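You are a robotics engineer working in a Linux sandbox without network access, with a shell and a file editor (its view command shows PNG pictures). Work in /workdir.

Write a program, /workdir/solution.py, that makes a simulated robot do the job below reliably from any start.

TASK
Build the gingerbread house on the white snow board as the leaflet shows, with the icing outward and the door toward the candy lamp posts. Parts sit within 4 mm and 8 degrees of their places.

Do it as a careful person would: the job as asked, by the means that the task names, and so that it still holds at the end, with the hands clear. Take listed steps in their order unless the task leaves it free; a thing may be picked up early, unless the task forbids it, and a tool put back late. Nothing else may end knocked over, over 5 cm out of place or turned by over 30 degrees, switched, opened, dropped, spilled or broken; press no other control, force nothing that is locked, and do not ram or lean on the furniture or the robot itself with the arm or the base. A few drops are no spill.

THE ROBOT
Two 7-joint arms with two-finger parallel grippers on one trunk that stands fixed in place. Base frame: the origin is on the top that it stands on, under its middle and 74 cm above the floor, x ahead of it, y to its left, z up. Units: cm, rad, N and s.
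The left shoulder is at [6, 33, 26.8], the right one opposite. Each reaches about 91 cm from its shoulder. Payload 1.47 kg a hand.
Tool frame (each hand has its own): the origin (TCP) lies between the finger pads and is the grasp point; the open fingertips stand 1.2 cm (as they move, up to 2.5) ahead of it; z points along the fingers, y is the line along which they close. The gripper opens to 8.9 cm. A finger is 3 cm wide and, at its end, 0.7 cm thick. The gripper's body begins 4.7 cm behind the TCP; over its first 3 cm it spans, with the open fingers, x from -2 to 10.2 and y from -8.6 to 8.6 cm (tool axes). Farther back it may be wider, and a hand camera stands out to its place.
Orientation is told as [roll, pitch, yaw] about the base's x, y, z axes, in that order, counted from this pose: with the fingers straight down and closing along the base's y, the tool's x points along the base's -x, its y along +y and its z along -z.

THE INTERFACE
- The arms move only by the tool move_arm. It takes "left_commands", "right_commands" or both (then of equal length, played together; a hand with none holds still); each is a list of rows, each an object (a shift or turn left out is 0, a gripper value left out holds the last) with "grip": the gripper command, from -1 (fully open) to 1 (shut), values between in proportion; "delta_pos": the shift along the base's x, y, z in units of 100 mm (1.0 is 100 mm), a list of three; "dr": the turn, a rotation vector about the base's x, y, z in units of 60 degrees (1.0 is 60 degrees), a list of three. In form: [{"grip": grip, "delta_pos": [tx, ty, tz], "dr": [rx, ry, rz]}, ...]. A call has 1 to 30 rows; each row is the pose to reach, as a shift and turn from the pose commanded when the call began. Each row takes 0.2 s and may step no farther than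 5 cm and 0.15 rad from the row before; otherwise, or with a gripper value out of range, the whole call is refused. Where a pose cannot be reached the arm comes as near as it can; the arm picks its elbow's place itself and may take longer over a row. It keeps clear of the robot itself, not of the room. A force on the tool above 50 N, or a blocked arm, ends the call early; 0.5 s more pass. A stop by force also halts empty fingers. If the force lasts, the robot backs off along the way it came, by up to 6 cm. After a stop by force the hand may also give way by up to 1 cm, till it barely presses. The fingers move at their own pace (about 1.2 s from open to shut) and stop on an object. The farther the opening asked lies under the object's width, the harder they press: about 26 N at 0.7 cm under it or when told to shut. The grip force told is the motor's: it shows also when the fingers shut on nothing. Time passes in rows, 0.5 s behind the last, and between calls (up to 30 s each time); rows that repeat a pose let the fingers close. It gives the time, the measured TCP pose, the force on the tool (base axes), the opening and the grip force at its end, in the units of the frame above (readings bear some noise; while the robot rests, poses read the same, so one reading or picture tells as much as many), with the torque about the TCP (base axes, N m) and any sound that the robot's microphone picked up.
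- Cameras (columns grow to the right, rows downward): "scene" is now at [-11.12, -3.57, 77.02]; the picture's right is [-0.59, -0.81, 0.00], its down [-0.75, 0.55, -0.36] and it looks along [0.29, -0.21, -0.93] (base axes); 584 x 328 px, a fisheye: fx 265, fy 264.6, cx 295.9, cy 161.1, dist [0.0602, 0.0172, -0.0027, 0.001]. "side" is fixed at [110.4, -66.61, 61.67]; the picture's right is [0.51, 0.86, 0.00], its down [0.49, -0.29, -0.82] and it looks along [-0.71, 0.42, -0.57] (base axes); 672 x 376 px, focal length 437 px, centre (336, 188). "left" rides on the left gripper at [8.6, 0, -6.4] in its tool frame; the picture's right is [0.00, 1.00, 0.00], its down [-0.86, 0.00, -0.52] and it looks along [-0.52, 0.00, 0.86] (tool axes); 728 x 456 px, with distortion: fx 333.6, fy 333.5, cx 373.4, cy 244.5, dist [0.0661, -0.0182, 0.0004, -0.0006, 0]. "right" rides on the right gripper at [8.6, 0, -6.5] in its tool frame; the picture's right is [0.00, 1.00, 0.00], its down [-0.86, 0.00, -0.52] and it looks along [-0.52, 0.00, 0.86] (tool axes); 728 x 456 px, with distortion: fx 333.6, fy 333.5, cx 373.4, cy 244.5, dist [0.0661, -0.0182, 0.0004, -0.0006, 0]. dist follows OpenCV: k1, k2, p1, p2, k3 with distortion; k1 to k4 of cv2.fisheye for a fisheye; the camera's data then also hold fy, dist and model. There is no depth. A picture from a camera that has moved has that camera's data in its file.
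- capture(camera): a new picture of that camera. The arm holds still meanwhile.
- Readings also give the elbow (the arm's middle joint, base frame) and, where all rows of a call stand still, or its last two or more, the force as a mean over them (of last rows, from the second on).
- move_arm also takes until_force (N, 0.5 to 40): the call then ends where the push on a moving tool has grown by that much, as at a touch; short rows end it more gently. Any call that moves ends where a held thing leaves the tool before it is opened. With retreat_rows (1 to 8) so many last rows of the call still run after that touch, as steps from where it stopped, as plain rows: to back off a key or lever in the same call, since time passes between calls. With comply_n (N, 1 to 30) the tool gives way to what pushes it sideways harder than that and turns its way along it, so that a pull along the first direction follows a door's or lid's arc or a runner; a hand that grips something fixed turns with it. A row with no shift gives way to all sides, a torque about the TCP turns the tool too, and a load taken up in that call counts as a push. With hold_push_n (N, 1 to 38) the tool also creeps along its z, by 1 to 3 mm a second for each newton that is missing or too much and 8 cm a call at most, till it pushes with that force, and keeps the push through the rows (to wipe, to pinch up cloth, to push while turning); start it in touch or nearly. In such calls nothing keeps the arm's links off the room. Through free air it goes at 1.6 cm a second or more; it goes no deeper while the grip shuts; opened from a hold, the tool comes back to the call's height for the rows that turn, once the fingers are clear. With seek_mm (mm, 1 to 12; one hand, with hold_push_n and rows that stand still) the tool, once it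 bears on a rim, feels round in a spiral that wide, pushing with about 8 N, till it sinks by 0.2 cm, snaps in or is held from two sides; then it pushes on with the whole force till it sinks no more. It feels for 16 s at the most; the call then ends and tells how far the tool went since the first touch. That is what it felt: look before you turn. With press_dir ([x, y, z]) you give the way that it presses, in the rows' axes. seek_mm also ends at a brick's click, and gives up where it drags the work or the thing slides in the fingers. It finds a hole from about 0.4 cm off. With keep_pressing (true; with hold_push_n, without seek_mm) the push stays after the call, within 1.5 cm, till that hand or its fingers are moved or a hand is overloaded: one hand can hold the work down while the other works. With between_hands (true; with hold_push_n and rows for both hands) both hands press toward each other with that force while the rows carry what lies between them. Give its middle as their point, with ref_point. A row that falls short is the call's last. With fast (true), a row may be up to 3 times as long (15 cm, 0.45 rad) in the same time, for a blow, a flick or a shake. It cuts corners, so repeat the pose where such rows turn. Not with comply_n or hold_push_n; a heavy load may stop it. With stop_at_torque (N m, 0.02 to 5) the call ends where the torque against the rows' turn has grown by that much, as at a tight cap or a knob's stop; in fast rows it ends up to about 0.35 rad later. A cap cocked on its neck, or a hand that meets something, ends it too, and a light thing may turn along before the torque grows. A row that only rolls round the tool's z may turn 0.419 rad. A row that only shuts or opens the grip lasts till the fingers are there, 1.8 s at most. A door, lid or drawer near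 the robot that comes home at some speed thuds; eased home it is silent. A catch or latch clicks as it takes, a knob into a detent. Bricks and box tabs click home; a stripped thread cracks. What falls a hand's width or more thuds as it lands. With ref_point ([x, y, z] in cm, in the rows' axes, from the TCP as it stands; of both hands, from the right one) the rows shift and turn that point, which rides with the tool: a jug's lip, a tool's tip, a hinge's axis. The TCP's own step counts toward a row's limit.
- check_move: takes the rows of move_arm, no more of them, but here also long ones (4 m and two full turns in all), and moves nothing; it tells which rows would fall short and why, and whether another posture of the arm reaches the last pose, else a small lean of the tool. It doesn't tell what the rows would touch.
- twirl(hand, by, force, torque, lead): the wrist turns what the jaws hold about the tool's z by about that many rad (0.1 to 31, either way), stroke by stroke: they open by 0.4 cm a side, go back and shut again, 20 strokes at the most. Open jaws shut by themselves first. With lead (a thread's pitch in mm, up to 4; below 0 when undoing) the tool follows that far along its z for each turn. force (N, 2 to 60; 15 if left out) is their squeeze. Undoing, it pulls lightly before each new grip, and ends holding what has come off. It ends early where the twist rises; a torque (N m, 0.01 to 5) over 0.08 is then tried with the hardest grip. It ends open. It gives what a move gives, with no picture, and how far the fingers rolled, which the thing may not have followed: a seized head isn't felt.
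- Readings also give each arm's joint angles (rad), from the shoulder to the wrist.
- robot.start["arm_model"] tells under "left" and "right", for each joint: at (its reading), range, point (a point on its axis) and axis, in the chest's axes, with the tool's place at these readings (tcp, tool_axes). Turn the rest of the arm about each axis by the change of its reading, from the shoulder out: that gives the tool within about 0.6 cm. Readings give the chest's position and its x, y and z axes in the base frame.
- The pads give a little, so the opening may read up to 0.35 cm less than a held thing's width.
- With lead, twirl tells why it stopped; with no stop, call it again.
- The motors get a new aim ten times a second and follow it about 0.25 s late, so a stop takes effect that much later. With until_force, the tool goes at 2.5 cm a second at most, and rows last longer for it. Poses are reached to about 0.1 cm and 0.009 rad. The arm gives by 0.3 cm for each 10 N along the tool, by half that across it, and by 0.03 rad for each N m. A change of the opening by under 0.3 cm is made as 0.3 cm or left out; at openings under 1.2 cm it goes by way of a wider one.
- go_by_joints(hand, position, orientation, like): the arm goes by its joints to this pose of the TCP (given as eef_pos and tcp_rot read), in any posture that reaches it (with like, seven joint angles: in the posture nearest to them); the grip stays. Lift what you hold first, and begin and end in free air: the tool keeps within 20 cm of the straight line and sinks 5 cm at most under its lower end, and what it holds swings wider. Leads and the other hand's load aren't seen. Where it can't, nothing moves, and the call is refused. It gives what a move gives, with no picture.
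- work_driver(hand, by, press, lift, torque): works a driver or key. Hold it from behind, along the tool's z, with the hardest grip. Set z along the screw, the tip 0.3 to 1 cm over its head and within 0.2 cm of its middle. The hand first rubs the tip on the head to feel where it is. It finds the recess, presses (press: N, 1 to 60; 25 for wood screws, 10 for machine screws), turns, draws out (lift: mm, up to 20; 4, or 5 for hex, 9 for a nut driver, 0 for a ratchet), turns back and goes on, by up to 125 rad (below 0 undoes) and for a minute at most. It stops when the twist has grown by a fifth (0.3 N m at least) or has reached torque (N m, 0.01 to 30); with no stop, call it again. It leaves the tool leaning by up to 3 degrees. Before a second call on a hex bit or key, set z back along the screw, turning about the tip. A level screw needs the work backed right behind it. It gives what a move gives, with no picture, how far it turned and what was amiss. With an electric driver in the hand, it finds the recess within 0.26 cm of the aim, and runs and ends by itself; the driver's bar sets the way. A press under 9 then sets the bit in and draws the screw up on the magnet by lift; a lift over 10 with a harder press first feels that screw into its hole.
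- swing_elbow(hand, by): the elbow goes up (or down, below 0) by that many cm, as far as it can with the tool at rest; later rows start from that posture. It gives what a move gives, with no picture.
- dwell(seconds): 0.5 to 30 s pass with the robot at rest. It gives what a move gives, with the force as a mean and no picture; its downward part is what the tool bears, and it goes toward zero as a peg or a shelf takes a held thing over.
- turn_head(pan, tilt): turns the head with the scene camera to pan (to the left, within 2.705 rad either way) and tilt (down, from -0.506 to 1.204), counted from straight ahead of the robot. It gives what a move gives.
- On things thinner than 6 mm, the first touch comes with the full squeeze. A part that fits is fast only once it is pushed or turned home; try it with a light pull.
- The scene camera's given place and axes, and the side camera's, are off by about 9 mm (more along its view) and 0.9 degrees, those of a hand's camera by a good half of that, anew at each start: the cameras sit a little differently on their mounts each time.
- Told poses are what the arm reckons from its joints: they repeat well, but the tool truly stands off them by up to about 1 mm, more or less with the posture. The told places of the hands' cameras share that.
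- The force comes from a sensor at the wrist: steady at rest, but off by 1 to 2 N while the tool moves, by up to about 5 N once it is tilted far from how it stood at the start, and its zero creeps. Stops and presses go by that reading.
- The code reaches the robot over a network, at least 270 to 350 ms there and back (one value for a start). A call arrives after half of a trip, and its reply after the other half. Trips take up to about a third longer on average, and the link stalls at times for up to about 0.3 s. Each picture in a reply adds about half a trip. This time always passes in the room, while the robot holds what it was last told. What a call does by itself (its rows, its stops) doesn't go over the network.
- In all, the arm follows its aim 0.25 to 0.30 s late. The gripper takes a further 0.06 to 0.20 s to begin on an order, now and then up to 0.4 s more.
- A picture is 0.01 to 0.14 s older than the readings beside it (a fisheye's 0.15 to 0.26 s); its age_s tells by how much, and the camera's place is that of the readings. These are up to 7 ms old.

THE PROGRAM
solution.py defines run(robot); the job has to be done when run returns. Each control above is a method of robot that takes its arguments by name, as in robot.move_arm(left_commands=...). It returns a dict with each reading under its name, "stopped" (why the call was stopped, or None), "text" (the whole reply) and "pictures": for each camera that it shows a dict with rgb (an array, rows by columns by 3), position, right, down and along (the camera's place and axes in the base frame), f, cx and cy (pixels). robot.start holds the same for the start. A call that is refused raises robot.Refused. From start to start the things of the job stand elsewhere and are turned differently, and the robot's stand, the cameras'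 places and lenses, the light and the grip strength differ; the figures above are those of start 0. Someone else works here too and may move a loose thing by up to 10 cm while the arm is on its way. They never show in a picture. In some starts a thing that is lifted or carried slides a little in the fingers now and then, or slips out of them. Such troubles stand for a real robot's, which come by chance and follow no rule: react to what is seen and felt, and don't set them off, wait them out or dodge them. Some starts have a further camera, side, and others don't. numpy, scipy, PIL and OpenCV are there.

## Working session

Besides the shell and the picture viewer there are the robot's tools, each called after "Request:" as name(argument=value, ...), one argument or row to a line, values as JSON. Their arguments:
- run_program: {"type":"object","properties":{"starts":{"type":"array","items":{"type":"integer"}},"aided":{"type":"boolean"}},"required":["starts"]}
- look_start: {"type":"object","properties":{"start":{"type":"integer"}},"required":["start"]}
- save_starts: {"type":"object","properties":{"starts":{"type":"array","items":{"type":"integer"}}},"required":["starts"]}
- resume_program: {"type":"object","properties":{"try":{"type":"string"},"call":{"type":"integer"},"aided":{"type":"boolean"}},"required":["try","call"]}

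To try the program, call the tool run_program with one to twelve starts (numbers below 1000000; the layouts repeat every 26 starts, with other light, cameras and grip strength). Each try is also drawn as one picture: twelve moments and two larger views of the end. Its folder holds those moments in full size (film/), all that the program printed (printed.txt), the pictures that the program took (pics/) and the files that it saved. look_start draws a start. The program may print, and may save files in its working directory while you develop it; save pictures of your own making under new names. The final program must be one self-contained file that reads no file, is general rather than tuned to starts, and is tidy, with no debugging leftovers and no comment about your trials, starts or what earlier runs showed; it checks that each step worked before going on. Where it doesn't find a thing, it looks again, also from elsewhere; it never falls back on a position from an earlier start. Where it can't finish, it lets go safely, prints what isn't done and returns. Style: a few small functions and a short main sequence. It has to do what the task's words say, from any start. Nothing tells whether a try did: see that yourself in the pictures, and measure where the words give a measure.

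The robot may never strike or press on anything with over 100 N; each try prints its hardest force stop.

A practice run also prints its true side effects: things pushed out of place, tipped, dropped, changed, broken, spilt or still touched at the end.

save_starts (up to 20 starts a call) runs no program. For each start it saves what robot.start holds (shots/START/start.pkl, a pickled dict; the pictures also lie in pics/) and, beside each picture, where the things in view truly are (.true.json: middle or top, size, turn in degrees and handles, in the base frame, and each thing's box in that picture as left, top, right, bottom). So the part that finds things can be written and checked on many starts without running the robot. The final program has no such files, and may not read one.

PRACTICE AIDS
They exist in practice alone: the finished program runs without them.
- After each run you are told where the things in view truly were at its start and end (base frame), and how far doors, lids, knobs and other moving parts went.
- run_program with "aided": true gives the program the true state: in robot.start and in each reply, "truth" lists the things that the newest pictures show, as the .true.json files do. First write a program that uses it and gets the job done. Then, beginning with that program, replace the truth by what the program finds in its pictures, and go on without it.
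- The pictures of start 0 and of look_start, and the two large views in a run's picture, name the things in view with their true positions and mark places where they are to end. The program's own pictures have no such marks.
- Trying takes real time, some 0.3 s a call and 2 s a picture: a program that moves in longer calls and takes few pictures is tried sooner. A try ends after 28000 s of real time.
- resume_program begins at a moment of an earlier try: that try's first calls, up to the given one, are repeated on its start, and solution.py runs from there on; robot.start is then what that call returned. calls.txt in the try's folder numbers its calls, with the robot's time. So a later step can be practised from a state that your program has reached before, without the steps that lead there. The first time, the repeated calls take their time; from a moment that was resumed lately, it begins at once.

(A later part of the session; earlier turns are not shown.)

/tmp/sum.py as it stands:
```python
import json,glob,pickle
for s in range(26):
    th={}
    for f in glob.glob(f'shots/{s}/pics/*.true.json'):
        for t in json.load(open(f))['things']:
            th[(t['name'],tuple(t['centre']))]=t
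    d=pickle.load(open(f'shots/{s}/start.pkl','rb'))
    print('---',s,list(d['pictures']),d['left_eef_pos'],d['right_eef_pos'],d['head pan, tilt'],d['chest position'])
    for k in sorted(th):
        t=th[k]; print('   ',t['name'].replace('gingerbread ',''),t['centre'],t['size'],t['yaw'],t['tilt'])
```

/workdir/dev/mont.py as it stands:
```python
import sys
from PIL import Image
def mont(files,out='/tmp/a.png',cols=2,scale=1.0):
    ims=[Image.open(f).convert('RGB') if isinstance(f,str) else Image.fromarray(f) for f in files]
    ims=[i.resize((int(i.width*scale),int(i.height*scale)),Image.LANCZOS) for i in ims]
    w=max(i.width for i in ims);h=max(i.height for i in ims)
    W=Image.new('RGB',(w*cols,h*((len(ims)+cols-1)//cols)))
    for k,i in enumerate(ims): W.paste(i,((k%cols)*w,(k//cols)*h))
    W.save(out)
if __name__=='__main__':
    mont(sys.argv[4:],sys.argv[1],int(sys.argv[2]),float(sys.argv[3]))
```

```bash
cd /workdir/dev; cat src/d_search.py src/e_arm.py src/f_plan.py
```

```text
# ---------------------------------------------------------------- searching

LEVEL, UPRIGHT, LOOSE = (1, 1, 0, 0, 0, 3), (.5, .3, .1, 3, 1, 2), (.5, .5, .3, 8, 8, 8)


def best_fit(thing, seeds, views, others, spread, least=0., chance=.25, favour=0, **options):
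    """Fits the thing from each seed and keeps the best pose at which the least share of its edges shows, or None.

    chance is the share that a wrong pose may reach as well; favour is the head start of the first seeds.
    """
    results = [(-np.inf, None)]
    for n, thing.pose in enumerate(seeds):
        hits, expected = fit(thing, views, others, spread, **options)
        if hits >= least * (expected + 10) and not any(other.encloses(thing.middle()) for other in others):
            results.append((hits - chance * expected - favour * np.log1p(n), thing.pose))
    thing.pose = max(results, key=lambda result: result[0])[1]
    return thing.pose is not None


def patches(views, colour, least):
    """Outlines (x, y) of the large flat areas that have the colour in over this share of the views."""
    cell, corner = .25, np.array([0, -50])
    grid = np.stack([*np.meshgrid(np.arange(400), np.arange(280)), np.full((280, 400), 1.1 / cell)], -1)
    votes = counts = 0
    for view in views:
        classes, shown = view.classes_at(grid.reshape(-1, 3) * cell + (*corner, 0))
        votes, counts = votes + (classes & colour > 0), counts + (shown & (classes & (DARK | colour) != DARK))
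    mask = np.uint8(votes > least * counts).reshape(grid.shape[:2])
    for step, size in ((cv2.MORPH_OPEN, 2), (cv2.MORPH_CLOSE, 7), (cv2.MORPH_OPEN, 7 if least else 2)):
        mask = cv2.morphologyEx(mask, step, np.ones((size, size), np.uint8))
    outlines = [cv2.convexHull(c) for c in cv2.findContours(mask, cv2.RETR_EXTERNAL, cv2.CHAIN_APPROX_NONE)[0]]
    return [np.float32(o[:, 0] * cell + corner) for o in outlines if cv2.contourArea(o) * cell ** 2 > 150]


def flat_seeds(shape, views):
    """Poses of the board, rack or tray that fit a patch of its colour."""
    size = np.ptp(shape.edges[:, 0, :2], axis=0)
    for outline in patches(views, *((WHITE, .6) if shape is BOARD else (BLUE, 0))):
        middle, sides, angle = cv2.minAreaRect(outline)
        for quarter in range(4):
            if abs(np.roll(sides, quarter) - size).max() < 5:
                yield move(*middle) @ turn(z=angle + 90 * quarter)


def sightings(view, colour, radius, bridge, known):
    """Eye, ray and likely range of each blob of the colour that no known thing explains."""
    mask = cv2.morphologyEx(view.classes & colour, cv2.MORPH_CLOSE, np.ones((bridge, bridge), np.uint8))
    count, labels, _, centres = cv2.connectedComponentsWithStats(mask)
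    sizes = ndimage.maximum(cv2.distanceTransform(mask, cv2.DIST_L2, 3), labels, range(count))
    new = (view.expect(centres, known)[1] & colour == 0) & (sizes > 3)
    return [(view.pose[:3, 3], ray, view.lens[0, 0] * radius / size)
            for ray, size in zip(view.rays(centres)[new], sizes[new])]


def meetings(lines):
    """The places where lines of sight meet each other, the best attested first, or else come down to the table."""
    points = []
    for (a, u, range_a), (b, v, range_b) in itertools.combinations(lines, 2):
        s, t = np.linalg.lstsq(np.c_[u, -v], b - a, rcond=None)[0]
        point, miss = (a + s * u + b + t * v) / 2, norm(a + s * u - b - t * v)
        if miss < .6 and u @ v < .99 and 0 < point[2] < 16 and .55 < s / range_a < 1.4 and .55 < t / range_b < 1.4:
            points.append(point)
    points, places = np.array(points), []
    while len(points) and len(places) < 12:
        near = norm(points[:, None] - points, axis=2) < 1
        group = near[near.sum(1).argmax()]
        places.append(np.median(points[group], axis=0))
        points = points[~group]
    for eye, ray, likely in lines:
        t = (1.8 - eye[2]) / ray[2]
        if .55 < t / likely < 1.4 and len(places) < 30 and all(norm(eye + t * ray - p) > 1 for p in places):
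            places.append(eye + t * ray)
    return places


def loose_seeds(shape, views, known):
    """For each blob like a roof's knob, the stick or a lamp's head, the poses whose colours agree best."""
    colour, radius, bridge, height, leans, spins = {
        ROOF: (RED, 1, 3, 1.6, (0, 15, 40), range(0, 180, 12)),
        STICK: (RED, .75, 13, 0, (0, 25, 55), range(0, 180, 8)),
        LAMP: (YELLOW, .8, 3, 4.7, (0, 30, 60, 73, 86), [0])}[shape]
    turns = np.array([turn(z=way) @ turn(y=lean) @ turn(z=spin) @ move(z=-height) for lean in leans for spin in spins
                      for way in range(0, 360 if lean else 1, 10 if shape is LAMP else 45)])
    points = np.einsum("tij,nj->tni", turns[:, :3, :3], shape.marks[:, :3]) + turns[:, None, :3, 3]
    for place in meetings([line for view in views for line in sightings(view, colour, radius, bridge, known)]):
        seen = [view.classes_at((points + place).reshape(-1, 3))[0].reshape(len(turns), -1) for view in views]
        agree = (np.array(seen) & shape.marks[:, 3].astype(int) > 0).mean((0, 2))
        agree -= np.maximum(0, -(points + place)[..., 2].min(1))
        yield from (move(*place) @ turns[i] for i in {agree.argmax(), agree[:len(spins)].argmax()})


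def icing_votes(wall, views, others):
    """How many more points of the wall's door or windows look iced than plain."""
    votes, points = 0, apply(wall.pose, wall.shape.marks[:, :3])
    for view in views:
        classes, shown = view.classes_at(points)
        expected = view.expect(view.project(points), [wall, *others])[1]
        iced = classes[shown & np.isin(expected, (YELLOW | WHITE, RED | WHITE))] & GINGER == 0
        votes += iced.sum() - (~iced).sum()
    return votes


# ---------------------------------------------------------------- the arm

SHOULDER = np.array([6, -33, 26.8])


class Setback(Exception):
    """Something didn't go as planned; the step has to begin anew."""


def pointing(yaw, pitch=0.):
    """The tool pointing down, its camera facing along yaw, the fingers tipped that way by pitch."""
    return turn(z=yaw) @ turn(y=180 - pitch)


def wrist(pose):
    return apply(pose, (0, 0, -24.7)) - SHOULDER


def spare_reach(pose):
    """How much farther in or out the arm could hold the tool like this."""
    along = wrist(pose) @ pose[:3, 2]
    span = np.hypot(along, np.sqrt(abs(norm(wrist(pose)) ** 2 - along ** 2)) - 7.6)
    return min(span - 14, 64.3 - span)


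def attitude(pose):
    """The tool's lean (a rotation vector), the arm's bearing, and the wrist's twist against that (0 to 360)."""
    lean = unit(np.array([pose[1, 2], -pose[0, 2]])) * np.degrees(np.arccos(min(1, -pose[2, 2])))
    level = turn(*-lean) @ pose
    bearing, yaw = np.degrees(np.arctan2([wrist(pose)[1], -level[1, 0]], [wrist(pose)[0], -level[0, 0]]))
    return lean, bearing, (yaw - bearing) % 360


def path(poses, step=4., angle=7.):
    """Small steps through the poses, turning the way round that spares the wrist its stop."""
    ends = [np.array([*pose[:3, 3], *lean, bearing + twist])
            for pose, (lean, bearing, twist) in zip(poses, map(attitude, poses))]
    return [move(*c[:3]) @ turn(*c[3:5]) @ pointing(c[5]) for a, b in zip(ends, ends[1:])
            for c in np.linspace(a, b, int(2 + max(norm((b - a)[:3]) / step, norm((b - a)[3:]) / angle)))[1:]]


HOME = move(45, -25, 32) @ pointing(90)


def reachable(pose):
    """The pose, drawn toward home as far as the arm's reach asks."""
    for _ in range(20):
        if spare_reach(pose) < .3:
            pose = move(*unit(HOME[:2, 3] - pose[:2, 3])) @ pose
    return pose


class Arm:
    """The right arm: pose is where its tool was measured, aim where it was last sent."""

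    def __init__(self, robot):
        self.robot = robot
        self.read(robot.start)

    def read(self, reply, aim=None):
        roll, pitch, yaw = np.degrees(reply["right_tcp_rot"])
        self.pose = move(*reply["right_eef_pos"]) @ turn(z=yaw) @ turn(y=pitch) @ turn(x=roll) @ pointing(0)
        self.width, self.squeeze = reply["right_grip_width"], reply["right_finger_force"]
        self.joints = reply["right_joint angles"]
        if aim is None:
            self.aim = self.pose
        else:
            error = inv(aim) @ self.pose
            self.aim = aim @ move(*.3 * error[:3, 3]) @ turn(*.3 * rotvec(error))

    def rows(self, poses):
        rows, turned = [], np.zeros(3)
        for pose in poses:
            short = rotvec(pose @ inv(self.aim))
            turned = min((short, short - 360 * unit(short)), key=lambda way: norm(way - turned))
            rows.append({"delta_pos": ((pose - self.aim)[:3, 3] / 10).tolist(), "dr": (turned / 60).tolist()})
        return rows

    def follow(self, poses, **options):
        """Moves through these poses; False where something stopped the arm."""
        for first in range(0, len(poses), 20):
            part = poses[first:first + 20]
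            reply = self.robot.move_arm(right_commands=self.rows(part), **options)
            arrived = not reply["stopped"] and norm(reply["right_eef_pos"] - part[-1][:3, 3]) < .5
            self.read(reply, part[-1] if arrived else None)
            if not arrived:
                return False
        return True

    def glide(self, *poses, step=4.):
        if not self.follow(path([self.aim, *poses], step)):
            raise Setback("the arm stopped on its way")

    def feel(self, pose, step=.15, force=4):
        """Moves slowly to the pose, but not against a resistance; gives the distance that is left."""
        for _ in range(3):
            before = self.pose[:3, 3]
            arrived = self.follow(path([self.aim, pose], step, step * 10), until_force=force)
            if arrived or norm(self.pose[:3, 3] - before) < .2:
                break
        return norm((self.pose - pose)[:3, 3])

    def can_follow(self, *poses):
        steps = path([self.aim, *poses], 40, 45)[:30]
        return "short" not in self.robot.check_move(right_commands=self.rows(steps))["text"]

    def open_to(self, width):
        self.read(self.robot.move_arm(right_commands=[{"grip": 1 - width / 4.45}]), self.aim)

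    def unwind(self):
        """Takes the home pose with the elbow straight up."""
        self.read(self.robot.go_by_joints(hand="right", position=HOME[:3, 3].tolist(), orientation=[0, 0, np.pi / 2],
                                          like=[.2, 0, 0, 1.8, 0, 1.2, 1.77]))

    def get_ready(self):
        """Parks the left arm out of the way and brings the right one home."""
        start = np.array(self.robot.start["left_eef_pos"])
        places = [*np.linspace(start, (*start[:2], 42), 9), *np.linspace((*start[:2], 42), (30, 30, 42), 18)]
        self.robot.move_arm(left_commands=[{"delta_pos": ((place - start) / 10).tolist()} for place in places])
        self.follow([up(self.aim, height) for height in np.linspace(0, 36 - self.aim[2, 3], 8)])
        self.unwind()


# ---------------------------------------------------------------- the job

def grips(height, yaws, *ways):
    """Tool poses in a part's frame, each with its drawback; a way is (pitch, shift, sink, drawback)."""
    return [(move(z=height) @ pointing(yaw, pitch) @ move(-shift, 0, sink - TIP), drawback)
            for yaw in yaws for pitch, shift, sink, drawback in ways]


def both_ways(*ways):
    return [(s * pitch, s * shift, *rest) for pitch, shift, *rest in ways for s in (1, -1)]


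# How a kind of part is handled.
#   grips, opening, thickness, squeeze: where it is taken, and the fingers' width before, on and under it
#   spins, axes: the turns that leave it the same, and the axes that have to agree with its place
#   entries, high, low: it comes down from high to low over its place in one of these attitudes
#   stand: in such an attitude, its foot meets the board this far over its place
#   push: how hard it may be pushed home
#   rest: it is let go this far over its place
#   least: so much of its outline shows where it is found
Kind = namedtuple("Kind", "grips opening thickness squeeze spins axes entries high low stand push rest least",
                  defaults=((0, 180), (1, 2), [np.eye(4)], 4.5, 1.8, None, 9, 0, .3))
GABLE_KIND = Kind(grips(7.7, (0, 180), (20, -.4, 1.8, 0), (10, -.4, 1.6, 1), (0, 0, 1.2, 2), (-15, 0, .5, 3)),
                  2.2, .69, .2, spins=[0], entries=[move(y=-.75)], high=6.5, stand=1.24)
KINDS = {
    WINDOW_GABLE: GABLE_KIND,
    DOOR_GABLE: GABLE_KIND,
    SIDE_WALL: Kind(grips(5, (0, 180), (12, 0, 2.4, 0), (0, 0, 2.4, .5), (0, 0, .8, 2), *both_ways((8, 1.2, .8, 3))),
                    2.2, .69, .2, spins=[0], entries=[turn(z=22), turn(z=-22)], high=10, stand=1.3),
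    FIR: Kind(grips(5, (0, 180), (15, 0, 2.2, 0), (0, 0, 2.2, .5), (0, 0, 1, 2), *both_ways((20, .5, .8, 3))),
              2.2, .69, .62, high=6, least=.18),
    ROOF: Kind(grips(1.4, range(0, 360, 45), (0, 0, .58, 0), *both_ways((12, .8, .44, .5), (24, .8, .33, 1.5))),
               4, 2.05, 1.45, high=4, low=1.5, push=4),
    STICK: Kind(grips(0, (90, 270), (0, 0, .9, 0), (0, 0, .45, 2),
                      *both_ways((15, .8, .75, .2), (25, .8, .68, .5), (15, .8, .28, 2.5))),
                2.6, 1.2, .7, axes=[1], push=4, rest=1.1, least=.25),
    LAMP: Kind(grips(4.6, range(0, 360, 15), (0, 0, 2.2, 0), (0, 0, 1, 1), (0, 0, .5, 2),
                     *both_ways(*[(pitch, shift, sink, drawback) for pitch in (15, 30, 45, 58, 72)
                                  for shift, sink, drawback in ((0, 2, 0), (0, 1, 1), (0, .5, 2), (-.7, .4, 3))])),
               3, 1.6, 1.07, spins=range(0, 360, 30), axes=[2], entries=[move(1.9), move(-1.9)], stand=.06, least=.22),
}

# The leaflet's steps, with each part's place on the board.
Step = namedtuple("Step", "name shape place")
STEPS = [
    Step("window gable", WINDOW_GABLE, move(0, 7.93, 1.2) @ turn(z=180)),
    Step("door gable", DOOR_GABLE, move(0, -2.93, 1.2)),
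    Step("right wall", SIDE_WALL, move(5.14, 2.5, 1.2) @ turn(z=90)),
    Step("left wall", SIDE_WALL, move(-5.14, 2.5, 1.2) @ turn(z=-90)),
    Step("left roof", ROOF, move(0, 2.5, 12.57) @ turn(y=-40) @ move(-4.38)),
    Step("right roof", ROOF, move(0, 2.5, 12.57) @ turn(y=40) @ move(4.38)),
    Step("ridge stick", STICK, move(0, 2.5, 13.1)),
    Step("right lamp post", LAMP, move(*SOCKETS[0], 1.2)),
    Step("left lamp post", LAMP, move(*SOCKETS[1], 1.2)),
    Step("fir", FIR, move(*SLOT, 1.2)),
]


def misfit(part, place):
    """How far the part is from a place, where 1 stands for 4 mm or 8 degrees."""
    kind = KINDS[part.shape]
    cosine = max((inv(place @ turn(z=spin)) @ part.pose).diagonal()[list(kind.axes)].min() for spin in kind.spins)
    return max(norm(part.middle() - apply(place, part.shape.middle)) / .4, np.degrees(np.arccos(min(1, cosine))) / 8)


def standoff(pose, height=0.):
    """The tool drawn back from a grip, and raised."""
    return up(pose @ move(z=-3), height)


def strain(pose):
    """How awkward it is for the arm to grip or let go at this pose (inf if it can't)."""
    lean, _, twist = attitude(pose)
    spare = min(spare_reach(pose), spare_reach(up(pose, 4)))
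    if norm(lean) > 76 or abs(twist - 180) > 155 or spare < .2:
        return np.inf
    return (norm(lean) / 35) ** 2 + ((twist - 180) / 170) ** 4 + 1 / (spare + .3)


def crowding(poses, opening, things):
    """How little room the hand has at these poses (inf if too little)."""
    total = 0
    for pose in poses:
        gaps = np.array([Thing(gripper(opening), pose).gap(thing) for thing in things])
        if gaps.min() < .4:
            return np.inf
        total += np.maximum(0, 1.4 - gaps).sum()
    return total


def plan(arm, part, place, others):
    """The best grip on the part, with the spin and entry for its place; None if there is none."""
    kind = KINDS[part.shape]

    @functools.cache
    def crowding_at_pick(n):
        pose = part.pose @ kind.grips[n][0]
        return crowding([pose @ move(z=-.4), standoff(pose), standoff(pose, 5)], kind.opening, [part, *others])

    queue = [(cost + strain(place @ turn(z=spin) @ grip) + strain(up(place, kind.low) @ turn(z=spin) @ entry @ grip),
              False, n, spin, k)
             for n, (grip, drawback) in enumerate(kind.grips) if (cost := drawback + 2 * strain(part.pose @ grip)) < np.inf
             for spin in kind.spins for k, entry in enumerate(kind.entries)]
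    heapq.heapify(queue)
    while queue and queue[0][0] < np.inf:
        cost, judged, n, spin, k = heapq.heappop(queue)
        grip, target = kind.grips[n][0], place @ turn(z=spin)
        pick, put = part.pose @ grip, up(target, kind.rest) @ grip
        entry = up(target, kind.stand or kind.low) @ kind.entries[k] @ grip
        if judged:
            if arm.can_follow(standoff(pick, 5), pick, up(pick, 4), up(entry, 3), put):
                return grip, turn(z=spin), kind.entries[k]
        elif crowding_at_pick(n) < np.inf:
            cost += crowding([put @ move(z=-.4), entry, standoff(put, 3)], kind.opening, others)
            heapq.heappush(queue, (cost + crowding_at_pick(n), True, n, spin, k))
    return None
```

```bash
cd /workdir/dev; cat src/g_site.py src/h_build.py
```

```text
# ---------------------------------------------------------------- keeping track of the things

SURVEY = [  # the point looked at, the camera's distance, yaw and pitch
    ((70, -13, 0), 40, 70, -10), ((50, -19, 0), 30, 100, -10), ((24, -18, 0), 36, 130, 0),
    ((18, -21, 0), 36, 200, -15), ((50, -19, 0), 30, 190, -15), ((42, -21, 0), 32, 260, -10),
    ((70, -15, 0), 38, 290, -15)]
FINDING_ORDER = [SIDE_WALL, SIDE_WALL, DOOR_GABLE, WINDOW_GABLE, FIR, ROOF, ROOF, STICK, LAMP, LAMP]
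IN_HAND, STEADY = (.15, .1, .25, 1, 2.5, 1, .02), (.15, .15, 0, 0, 0, .5)
JOLTS = [np.eye(4), move(z=1.2)] + [jolt for s in (-1, 1) for jolt in (
    move(z=.5) @ turn(y=5 * s), move(y=.35 * s) @ turn(x=-4 * s), move(.6 * s), move(y=.7 * s))]


def viewpoint(point, distance, yaw, pitch):
    """The tool pose from which the hand camera looks at the point."""
    return move(*point) @ pointing(yaw, pitch) @ move(.52 * distance - 8.6, 0, 6.5 - .854 * distance)


def settle_roll(part):
    """Turns a round part's pose about its own axis so that one of its other axes lies level."""
    x, y, z = part.pose[2, :3]
    if part.shape is STICK:
        part.pose = part.pose @ turn(y=np.degrees(np.arctan2(x, z)))
    elif part.shape is LAMP:
        part.pose = part.pose @ turn(z=np.degrees(np.arctan2(y, x)))


class Site:
    """Where the things are, as far as the pictures have shown."""

    def __init__(self):
        self.board, self.rack, self.tray = Thing(BOARD), Thing(RACK), Thing(TRAY)
        self.parts = [Thing(shape) for shape in FINDING_ORDER]
        self.fixtures, self.mount, self.held = [Thing(FIXTURES, np.eye(4))], np.eye(4), None

    def known(self, but=None):
        return [t for t in (self.board, self.rack, self.tray, *self.parts) if t.pose is not None and t is not but]

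    def obstacles(self, but=None):
        return self.fixtures + self.known(but)

    def track(self, thing, views, spread=None, seeds=(), **options):
        """Refits a thing where it was or at the seeds, unless it is hidden; forgets it where the pictures deny it."""
        before, others, spread = thing.pose, self.known(thing), spread or self.spread(thing)
        hits, expected = fit(thing, views, others, spread, **options)
        if expected < 20:
            thing.pose = before
        elif hits < .8 * expected and seeds:
            best_fit(thing, seeds, views, others, spread, .6 * self.least(thing), .55, 3, **options)
        elif hits < .6 * self.least(thing) * expected:
            thing.pose = None
        return thing.pose is not None

    def measure(self, part, views):
        """Refits a part that may have shifted, or may hang askew in its groove."""
        middle = move(*part.shape.middle)
        return self.track(part, views, seeds=[part.pose @ middle @ jolt @ inv(middle) for jolt in JOLTS])

    def spread(self, thing):
        return LEVEL if thing not in self.parts else LOOSE if thing.shape in (ROOF, STICK, LAMP) else UPRIGHT

    def least(self, thing):
        return KINDS[thing.shape].least if thing in self.parts else .4 if thing is self.board else .2

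    def seeds(self, part, views):
        seeds = [self.board.pose @ step.place for step in STEPS if step.shape is part.shape]
        if part.shape in (ROOF, STICK, LAMP):
            seeds += loose_seeds(part.shape, views, self.known())
        elif self.rack.pose is not None:
            seeds += [self.rack.pose @ move(0, y, 1) @ turn(z=flip) for y in RACK_SLOTS for flip in (0, 180)]
        return seeds

    def find_board(self, views):
        """Finds the board, and with it how the camera sits on the hand and where the leaflet stands."""
        seeds = [*flat_seeds(BOARD, views)] + [self.board.pose] * (self.board.pose is not None)
        if not best_fit(self.board, seeds, views, self.known(self.board), LEVEL, reaches=(20, 12)):
            return False
        if not self.track(self.board, views, reaches=(16, 10, 6, 3, 3), mount_spread=(1,) * 6):
            return False
        self.mount = inv(views[0].told) @ views[0].pose
        for outline in patches(views, WHITE, .6) if len(self.fixtures) == 1 else ():
            away = outline.mean(0) - self.board.pose[:2, 3]
            if norm(away) > 18 and norm(outline.mean(0) - SHOULDER[:2]) > 25:
                corners = [(*corner + z * .5 * unit(away), z) for corner in outline for z in (0, 27)]
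                self.fixtures.append(Thing(Shape((ANY, np.array(corners))), np.eye(4)))
        return True

    def search(self, views):
        """Refits what is known and looks for what isn't."""
        for thing in self.known(self.held):
            if thing is not self.board:
                (self.measure if thing in self.parts else self.track)(thing, views)
        for stand in self.rack, self.tray:
            if stand.pose is None:
                best_fit(stand, [*flat_seeds(stand.shape, views)], views, self.known(), LEVEL, .15)
        missing = [part for part in self.parts if part.pose is None]
        for part in missing:
            best_fit(part, self.seeds(part, views), views, self.known(), self.spread(part), self.least(part))
        for part in missing:
            if part.pose is not None and KINDS[part.shape].spins == [0]:
                sides = [Thing(part.shape, part.pose @ turn(z=flip)) for flip in (0, 180)]
                part.pose = max(sides, key=lambda side: icing_votes(side, views, self.known(part))).pose
                self.track(part, views)

    def misfit(self, step):
        """How far the step's place is from being filled."""
        return min((misfit(part, self.board.pose @ step.place) for part in self.parts
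                    if part.shape is step.shape and part.pose is not None and self.board.pose is not None),
                   default=np.inf)

    def is_covered(self, part):
        return any(other.shape in (ROOF, STICK) and other.middle()[2] > part.middle()[2] + 1 and other.gap(part) < .5
                   for other in self.known(part))

    def spare_parts(self, step):
        """The parts that may go to the step's place, the nearest first."""
        def owner(part):
            misfits = {s.name: misfit(part, self.board.pose @ s.place) for s in STEPS if s.shape is part.shape}
            return min(misfits, key=misfits.get) if min(misfits.values()) < 4 else step.name

        parts = [part for part in self.parts if part.shape is step.shape and part.pose is not None]
        return sorted((part for part in parts if owner(part) == step.name and not self.is_covered(part)),
                      key=lambda part: norm(part.middle() - (self.board.pose @ step.place)[:3, 3]))


# ---------------------------------------------------------------- building

class Builder:
    """Looks, picks and puts; grip is the tool's pose in the frame of the held part."""

    def __init__(self, robot):
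        self.robot, self.arm, self.site = robot, Arm(robot), Site()
        self.grip = self.origin = None
        self.rounds = itertools.cycle((0, -35, 30))

    def look(self):
        if self.site.held:
            self.site.held.pose = self.arm.pose @ inv(self.grip)
        hand = Thing(gripper(round(self.arm.width, 1), with_camera=False), self.arm.pose)
        return View(self.robot.capture(camera="right")["pictures"]["right"], hand, self.site.mount)

    def room(self, pose):
        """The least gap that the hand and its load would have at this pose."""
        moving = [Thing(gripper(round(self.arm.width, 1)), pose)]
        if self.site.held:
            moving += [Thing(self.site.held.shape, up(pose, -sag) @ inv(self.grip)) for sag in (0, 2.5)]
        return min(a.gap(b) for a in moving for b in self.site.obstacles(self.site.held))

    def travel(self, goal):
        """Goes up, across at the lowest level that is clear, and down to the goal."""
        for level in np.arange(min(self.arm.aim[2, 3], goal[2, 3]), 42, 2):
            across = [reachable(up(pose, max(0, level - pose[2, 3]))) for pose in (self.arm.aim, goal)]
            if all(self.room(pose) > 2 for pose in across + path(across, 2.5, 12)):
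                break
        self.arm.glide(across[0], *across, across[1], goal, step=3. if self.site.held else 4.)

    def go_home(self):
        self.travel(HOME)
        if abs(self.arm.joints[2]) > .3:
            self.arm.unwind()

    def look_from(self, *place):
        pose = reachable(viewpoint(*place))
        while self.room(pose) < 2 and pose[2, 3] < 40:
            pose = reachable(up(pose, 2))
        self.travel(pose)
        return self.look()

    def survey(self):
        """Looks over the whole table, and again from other sides while something is missing."""
        views = []
        if not self.site.held:
            self.arm.open_to(8.9)
        for shift in itertools.islice(self.rounds, 3):
            views += [self.look_from(point, distance, np.clip(yaw + shift, 60, 300), pitch)
                      for point, distance, yaw, pitch in SURVEY]
            if self.site.find_board(views):
                self.site.search(views)
                if all(part.pose is not None for part in self.site.parts):
                    break
        self.go_home()

    def inspect(self):
        """Measures the board and all that is on it from three sides."""
        self.arm.open_to(8.9)
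        board = self.site.board
        views = [self.look_from(apply(board.pose, (0, 0, 5)), 26, yaw, 0) for yaw in (240, 150, 65)]
        near = [part for part in self.site.parts
                if part.pose is not None and norm(part.middle()[:2] - board.pose[:2, 3]) < 13]
        if not all([self.site.track(board, views)] + [self.site.measure(part, views) for part in near]):
            raise Setback("a part isn't where it was put")
        self.go_home()

    def holds(self, kind):
        return abs(self.arm.width - kind.thickness) < .4 and self.arm.squeeze > .7

    def pick(self, part, grip):
        """Takes the part with this grip and lifts it clear."""
        kind, views = KINDS[part.shape], []
        self.arm.open_to(kind.opening)
        self.travel(standoff(part.pose @ grip, 5))
        for back, step in (3, .5), (0, .2):
            views.append(self.look())
            planned = part.pose
            if not (self.site.track(part, views[-1:]) and self.site.track(part, views)) or misfit(part, planned) > 3:
                raise Setback("a part has moved")
            if self.arm.feel(part.pose @ grip @ move(z=-back), step) > .4:
                self.withdraw()
                raise Setback("the fingers met something")
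        for _ in range(4):
            self.arm.open_to(kind.squeeze)
            if self.holds(kind) and self.arm.squeeze > 1.8:
                break
            self.arm.open_to(kind.thickness + .6)
        else:
            self.let_go(kind)
            raise Setback("the fingers missed the part")
        self.site.held, self.grip, self.origin = part, inv(part.pose) @ self.arm.pose, part.pose
        self.arm.glide(up(self.arm.aim, 3), step=.5)

    def regard(self):
        """Checks the load, and measures the board under it."""
        view = self.look()
        if not self.holds(KINDS[self.site.held.shape]):
            raise Setback("the part has slipped out")
        if not self.site.track(self.site.board, [view], STEADY):
            raise Setback("the board has moved")
        return view

    def measure_load(self, view):
        """Measures how a roof or lamp, which the camera sees well, sits in the fingers."""
        part, tool = self.site.held, self.arm.pose
        squeezed = tool @ np.diag([1, self.arm.width / KINDS[part.shape].thickness, 1, 1]) @ inv(tool)
        shifts = [(tilt, slid) for tilt in (0, -8, 8) for slid in ((0, .6) if part.shape is ROOF else [0])]
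        seeds = [squeezed @ up(tool @ turn(y=tilt), -slid) @ inv(self.grip) for tilt, slid in shifts]
        part.pose = seeds[0]
        if self.site.track(part, [view], IN_HAND, seeds, pivot=tool):
            self.grip = move(*part.shape.middle) @ inv(move(*part.middle()) @ turn(*rotvec(part.pose))) @ tool
        part.pose = tool @ inv(self.grip)

    def over(self, place, height):
        """The tool's pose that holds its load this high over a place on the board."""
        return up(self.site.board.pose, height) @ place @ self.grip

    def gauge(self, kind, place):
        """Stands the load beside its groove, which squares it and tells how far it has slid in the fingers."""
        self.arm.feel(self.over(place, kind.stand - .4), .15, 4 if kind is KINDS[LAMP] else kind.push)
        self.grip = up(self.grip, (self.arm.pose - self.over(place, kind.stand))[2, 3])
        self.arm.glide(self.over(place, kind.low), step=.4)

    def hook_in(self, place):
        """Sets one corner of a gable into the groove, slides it to the groove's end and lowers the other."""
        def tipped(along, height):
            return self.over(place @ move(along - 5.48) @ turn(y=-6) @ move(5.48), height)

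        self.arm.feel(tipped(.6, 1.7), .3)
        self.arm.feel(tipped(.6, .5), force=8)
        self.arm.feel(tipped(-.4, .5), step=.08)
        corner = self.arm.aim @ inv(self.grip) @ move(-5.48)
        self.arm.feel(corner @ turn(y=6) @ inv(corner) @ self.arm.aim, force=10)

    def lower_into(self, kind, place):
        """Lowers the load to its place; False if it stops short of it."""
        if kind is GABLE_KIND:
            self.hook_in(place)
        else:
            self.arm.feel(self.over(place, kind.low - .1))
        seat = self.over(place, kind.rest)[2, 3]
        self.arm.feel(up(self.arm.aim, seat - .25 - self.arm.aim[2, 3]), force=kind.push)
        return self.arm.pose[2, 3] < seat + .45

    def put(self, place, entry):
        """Brings the load to its place on the board, and tries again a little aside while it doesn't go in."""
        part = self.site.held
        kind = KINDS[part.shape]
        self.travel(reachable(self.over(place @ entry, kind.high)))
        for failures, shift in enumerate([(0, 0), (0, 0), (.2, 0), (-.2, 0), (0, .2), (0, -.2)]):
            view = self.regard()
            if part.shape is ROOF or part.shape is LAMP and failures:
                self.measure_load(view)
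            self.arm.feel(self.over(place @ entry, kind.low), .4)
            if kind.stand:
                self.gauge(kind, place @ entry)
            self.arm.feel(self.over(place, kind.low), .3)
            view = self.regard()
            if part.shape is ROOF:
                self.measure_load(view)
            if self.lower_into(kind, place @ move(*shift)):
                self.let_go(kind)
                part.pose = self.site.board.pose @ place
                return
            self.arm.glide(up(self.arm.aim, kind.low), step=.5)
            self.arm.feel(self.over(place @ entry, (self.arm.aim - self.over(place, 0))[2, 3]), .3)
            self.arm.glide(reachable(up(self.arm.aim, 2)), step=1.)
        raise Setback("the part doesn't go into its place")

    def let_go(self, kind):
        self.arm.open_to(kind.opening)
        self.site.held = None
        self.withdraw()

    def withdraw(self):
        self.arm.glide(standoff(self.arm.aim), reachable(standoff(self.arm.aim, 5)), step=1.)

    def put_back(self):
        """Sets a held part down where it was taken."""
        part = self.site.held
        if part and self.holds(KINDS[part.shape]):
            self.travel(reachable(up(self.origin, 4) @ self.grip))
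            self.arm.feel(up(self.origin, -.15) @ self.grip)
            part.pose = self.arm.pose @ inv(self.grip)
            self.let_go(KINDS[part.shape])
        elif part:
            self.site.held = part.pose = None

    def do(self, step):
        """Brings a part to the step's place and measures the result."""
        for part in self.site.spare_parts(step):
            settle_roll(part)
            if choice := plan(self.arm, part, self.site.board.pose @ step.place, self.site.obstacles(part)):
                grip, spin, entry = choice
                self.pick(part, grip)
                self.put(step.place @ spin, entry)
                self.inspect()
                return
        raise Setback("no part for it is within reach")


def next_step(site, tries):
    """The first step that isn't done; a part that is nearly right is only set again while it is free and fresh."""
    for step, later in zip(STEPS, STEPS[1:] + STEPS[-1:]):
        fresh = tries[step.name] < 3 and (later is step or not tries[later.name])
        if site.misfit(step) > (.75 if fresh else 1.1) and (site.misfit(step) > 3 or site.spare_parts(step)):
            return step
    return None


def run(robot):
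    builder, tries, unsure = Builder(robot), Counter(), True
    builder.arm.get_ready()
    while (step := next_step(builder.site, tries)) and tries[step.name] < 6:
        try:
            if unsure:
                builder.put_back()
                builder.survey()
                unsure = False
            else:
                tries[step.name] += 1
                builder.do(step)
        except (Setback, robot.Refused) as setback:
            print(f"{step.name}: {setback}")
            tries[step.name] += unsure
            unsure = True
    builder.put_back()
    builder.go_home()
    undone = [step.name for step in STEPS if builder.site.misfit(step) > 1]
    print("Not done: " + ", ".join(undone) if undone else "The house is built.")
```

```bash
cd /workdir/dev; ls; cat build.sh ed.py f.sh sum.py; cat wrapper.py 2>/dev/null || ls *.py
```

```text
an3.py
ba.py
base0.py
build.sh
c1.py
c2.py
c3.py
cam0.py
corr0.npy
dims.py
dump011.py
e1.py
e2.py
e3.py
e4.py
ed.py
exp1.py
exp2.py
exp3.py
exp4.py
f.sh
final.py
kin.py
mont.py
rect.py
rp.py
s1.py
sn.py
src
src_011
src_017
sum.py
t1.py
t2.py
t3.py
t4.py
t5.py
tl.py
wrap.py
x_fir.py
x_insert.py
#!/bin/bash
cd /workdir; cat dev/src/*.py > dev/final.py
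if [ "$1" = final ]; then cp dev/final.py solution.py; else cat dev/final.py dev/wrap.py > solution.py; fi
python3 -c "exec(open('/workdir/solution.py').read())" && wc -l solution.py
import glob
def sub(a,b,n=1):
    hits=[f for f in sorted(glob.glob('/workdir/dev/src/*.py')) if a in open(f).read()]
    assert len(hits)==1,(len(hits),a)
    s=open(hits[0]).read(); assert n==0 or s.count(a)==n,(s.count(a),a)
    open(hits[0],'w').write(s.replace(a,b))
def between(a,z,b):
    hits=[f for f in sorted(glob.glob('/workdir/dev/src/*.py')) if a in open(f).read()]
    assert len(hits)==1,(len(hits),a)
    s=open(hits[0]).read(); i=s.index(a); j=s.index(z,i+1) if z else len(s)
    open(hits[0],'w').write(s[:i]+b+s[j:])
f () 
{ 
    awk -v a=$2 -v b=$3 '{n=substr($1,2)+0} n>=a && n<=b' $1/out.txt | sed 's/stopped in row//; s/(right hand): the force on the tool changed by as much as was asked//; s/; the *F/F/' | cut -c1-${4:-190}
}
# summary of runs: python3 sum.py 021
import glob,sys,re
for d in sorted(glob.glob(f'/workdir/runs/{sys.argv[1]}_start*'),key=lambda d:int(d.split('start')[1])):
    try: L=open(d+'/out.txt').read().split('\n')
    except Exception: print(d,'no log'); continue
    print('==',d.split('/')[-1],[l for l in L if l.startswith('[')][-1].split(']')[0]+']')
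    s=''
    for l in L:
        n=l.split(' ')[0][1:]; b=l.split('] ',1)[-1]
        if b.startswith('PLAN none'): s+=' NOPLAN:'+b.split()[2]
        elif b.startswith('PLAN'): s+=f' |{n} '+b.split()[1]
        elif b.startswith('LOWER'): s+=' +' if 'True' in b else ' -'
        elif b.startswith('INSPECT'): s+=' %s'%max(eval(b[8:]) or [0])
        elif b.startswith(('PRINT','REFUSED')): s+=f' <{n} {b[6:70]}>'
        elif 'Error' in l: s+=' '+l
    print(s); print([l for l in L if 'INSPECT' in l][-1:] )
an3.py
ba.py
base0.py
c1.py
c2.py
c3.py
cam0.py
dims.py
dump011.py
e1.py
e2.py
e3.py
e4.py
ed.py
exp1.py
exp2.py
exp3.py
exp4.py
final.py
kin.py
mont.py
rect.py
rp.py
s1.py
sn.py
sum.py
t1.py
t2.py
t3.py
t4.py
t5.py
tl.py
wrap.py
x_fir.py
x_insert.py
```

```bash
cd /workdir/dev; cat sn.py rp.py c3.py; python3 sum.py 021; ls /workdir/runs
```

```text
# offline access to snapshots: from sn import *; R=load('011_start0'); v,T,held=scene(R[i])
from rp import *
BY={v:k for k,v in NAMES.items()}
def load(d):
    R=pickle.load(open(f'/workdir/runs/{d}/snaps.pkl','rb'))
    pics=sorted(glob.glob(f'/workdir/runs/{d}/pics/*_right.png'))[1:]
    for r,p in zip(R,pics): r['pic']=p; r['run']=d
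    return R
def view(r):
    hand=Thing(gripper(round(r['width'],1),with_camera=False),r['arm'])
    return View(dict(r['meta'],rgb=np.array(Image.open(r['pic']).convert('RGB'))),hand,r['mount'])
def scene(r):
    T=[Thing(BY[n],p) for n,p in r['things']]; S['truth']=r['truth']
    return view(r),T,(None if r['held'] is None else T[r['held']])
def tru(t,r):
    from rp import _KEY
    n=NAMES[t.shape]; c=[x for x in r['truth'] if _KEY[n] in x['name'] and (n=='tray' or 'roof board' not in x['name'])]
    return min(c,key=lambda x:norm(x['centre']-t.middle())) if c else None
S['out']=open('/tmp/x','w')
# replay a recorded try offline: from rp import *; b=replay('010_start1', upto)
import glob,pickle,sys,os
from PIL import Image
_OUT='/tmp/replay.txt'
exec(''.join(open(f).read() for f in sorted(glob.glob('/workdir/dev/src/*.py')))+open('/workdir/dev/wrap.py').read())
from mont import mont
np.set_printoptions(precision=2,suppress=True,linewidth=170)
S=_S; NAMES=_NAMES; err=_err; VIEWS={}; SNAP={}
class End(BaseException): pass
class Fake:
    class Refused(Exception): pass
    def __init__(s,d,upto):
        s.d='/workdir/runs/'+d; s.start,s.calls=pickle.load(open(s.d+'/calls.pkl','rb')); s.n=0; s.upto=upto
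        pics=sorted(glob.glob(s.d+'/pics/*_right.png'))[1:]; s.pic=dict(zip([i for i,c in enumerate(s.calls) if c[0]=='capture'],pics))
    def __getattr__(s,name):
        def call(**k):
            if s.n>=min(s.upto,len(s.calls)): raise End()
            n,kk,r=s.calls[s.n]
            if n!=name: sys.stdout.write(f'diverged at {s.n} {n} {name}\n'); raise End()
            s.n+=1
            if isinstance(r,str): raise s.Refused(r)
            if n=='capture': r=dict(r); r['pictures']={'right':dict(r['pictures']['right'],rgb=np.array(Image.open(s.pic[s.n-1]).convert('RGB')))}
            return r
        return call
def _keep(r,b):
    n=len(S['calls']); VIEWS[n]=r; SNAP[n]=([Thing(t.shape,t.pose) for t in b.site.known()],S['truth'])
    for k in sorted(VIEWS)[:-30]: del VIEWS[k]
_hook(Builder,'look',_keep)
def replay(d,upto=10**9):
    S['calls'].clear(); VIEWS.clear()
    try: run(Fake(d,upto))
    except End: pass
    globals()['print']=__builtins__['print'] if isinstance(__builtins__,dict) else __builtins__.print
    return S['b']
def overlay(v,things,only=None,scale=2,reach=3):
    im=cv2.resize((np.clip(v.rgb,0,1)*255).astype(np.uint8),None,fx=scale,fy=scale,interpolation=cv2.INTER_CUBIC)
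    for t in only or things:
        e=v.edges(t,[o for o in things if o is not t])
        if not e: continue
        m=v.match(*e[1:],reach)
        for p,a,d in zip(e[1],e[2],m):
            q=(p+.5)*scale-.5; col=(255,0,255) if np.isnan(d) else (0,255,0) if abs(d)<1.5 else (0,255,255)
            cv2.circle(im,tuple(np.int32(q*16)),20,col,-1,cv2.LINE_AA,4)
    return im
def pic(d,n):
    f=Fake(d,0); return f.pic[n-1]
def show(d,ns,name,truthz=True,cols=2,out='/tmp/a.png',scale=1):
    """overlay of the pre-fit estimate (as known when the picture was taken)"""
    ims=[]
    for n in ns:
        b=replay(d,n); v=VIEWS[n]; T=SNAP[n][0]
        only=[t for t in T if NAMES[t.shape] in name]
        im=overlay(v,T,only,scale=2); ims.append(cv2.resize(im,None,fx=.5*scale,fy=.5*scale,interpolation=cv2.INTER_AREA))
    mont(ims,out,cols)
from sn import *
import collections
E=collections.defaultdict(list)
for d in sys.argv[1:]:
    R=load(d)
    for i,(a,b) in enumerate(zip(R,R[1:])):
        if not (a['caller'].startswith('pick') and b['caller'].startswith('pick')): continue
        if d.startswith('020') and i>12 and i<len(R)-40: continue
        va,T,_=scene(a); vb=view(b)
        tip=apply(b['arm'],(0,0,4)); P=min(T[3:],key=lambda t:norm(t.middle()-tip)); x=tru(P,b)
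        if x is None or norm(x['centre']-P.middle())>1: continue
        O=[t for t in T if t is not P]; p0=P.pose; loose=P.shape in (ROOF,STICK,LAMP)
        Y=unit(b['arm'][:2,1]); X=-np.array([Y[1],-Y[0]])*np.sign(np.array([Y[1],-Y[0]])@b['arm'][:2,0])
        def e(): q=P.middle()-x['centre']; return [q[:2]@X,q[:2]@Y,q[2]]
        row=e()
        for V in [va],[va],[vb],[va,vb]: fit(P,V,O,LOOSE if loose else UPRIGHT)
        row+=e(); P.pose=p0
        for V in [va],[va,vb]: fit(P,V,O,(.3,.3,0,2,2,3) if loose else (.3,.3,0,1,1,2),pivot=move(*P.middle()))
        row+=e()
        E[NAMES[P.shape]].append(row)
        if P.shape is LAMP: print(d,a['n'],np.array(row))
for k,v in E.items(): v=np.array(v); print(k,len(v),'\n mean',v.mean(0),'\n sd  ',v.std(0))
== 021_start0 [288 692s]
 |22 window + 0.15 |60 door + 0.18 |94 side + 0.29 |126 side + 0.24 |158 roof + 0.32 |186 roof <196 right roof: the arm stopped on its way> <215 left wall: no part for it is within reach> <233 left wall: no part for it is within reach> <251 left wall: no part for it is within reach> <269 left wall: no part for it is within reach> <287 left wall: no part for it is within reach> <288 Not done: left wall, right roof, ridge stick, right lamp post, l>
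['[185 428s] INSPECT [0.17, 0.18, 0.32, 0.16, 0.18]']
== 021_start1 [433 1003s]
 |22 window + 0.09 |58 door + 0.18 |90 side + 0.32 |121 side + 0.33 |153 roof + 0.49 |181 roof + 0.35 |210 stick + 0.33 |237 lamp + 0.32 |268 lamp - - + 2.84 |326 lamp <342 left lamp post: the fingers missed the part> <360 right wall: no part for it is within reach> <378 right wall: no part for it is within reach> <396 right wall: no part for it is within reach> <414 right wall: no part for it is within reach> <432 right wall: no part for it is within reach> <433 Not done: right wall, left wall, left lamp post, fir>
['[325 736s] INSPECT [0.27, 0.18, 0.18, 0.31, 0.29, 0.23, 0.13, 0.12, 2.84]']
== 021_start4 [446 1016s]
 |22 window + 0.11 |59 door + 0.17 |91 side + 0.16 |122 side + 0.51 |153 roof + 0.51 |180 roof + 0.5 |209 stick + 0.59 |236 lamp + 1.03 |269 lamp - - - - - - <358 left lamp post: the part doesn't go into its place> |385 lamp + 1.35 |418 fir + 1.36 <446 Not done: left wall>
['[445 1014s] INSPECT [0.73, 0.2, 0.09, 1.36, 0.11, 0.14, 0.35, 0.35, 0.52, 0.09]']
== 021_start101 [373 889s]
 |22 window + 0.18 |59 door + 0.25 |91 side + 0.23 |122 side + 0.28 |155 roof + 0.3 |182 roof <192 right roof: the arm stopped on its way> |212 roof - + 0.39 |252 stick + 0.55 |278 lamp + 0.61 |310 lamp + 0.57 |342 fir + 0.66 <373 The house is built.>
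['[372 887s] INSPECT [0.21, 0.36, 0.24, 0.47, 0.16, 0.14, 0.62, 0.66, 0.18, 0.15]']
003_start13
004_start0
005_start1
006_start1
006_start4
006_start5
006_start6
006_start7
006_start9
007_start100
007_start101
007_start102
007_start103
007_start104
007_start105
007_start106
007_start107
007_start108
007_start109
007_start110
007_start111
008_start0
008_start115
009_start0
009_start209
009_start215
009_start216
009_start218
009_start221
009_start223
009_start226
009_start227
009_start229
010_start0
010_start1
010_start4
011_start0
011_start1
011_start4
012_start1
012_start4
013_start0
013_start1
013_start4
014_start1
014_start4
015_start1
016_start0
016_start4
017_start1
017_start4
017_start5
017_start6
017_start7
017_start9
018_start1
018_start4
018_start7
019_start1
019_start4
019_start7
020_start1
020_start4
020_start7
021_start0
021_start1
021_start101
021_start4
```

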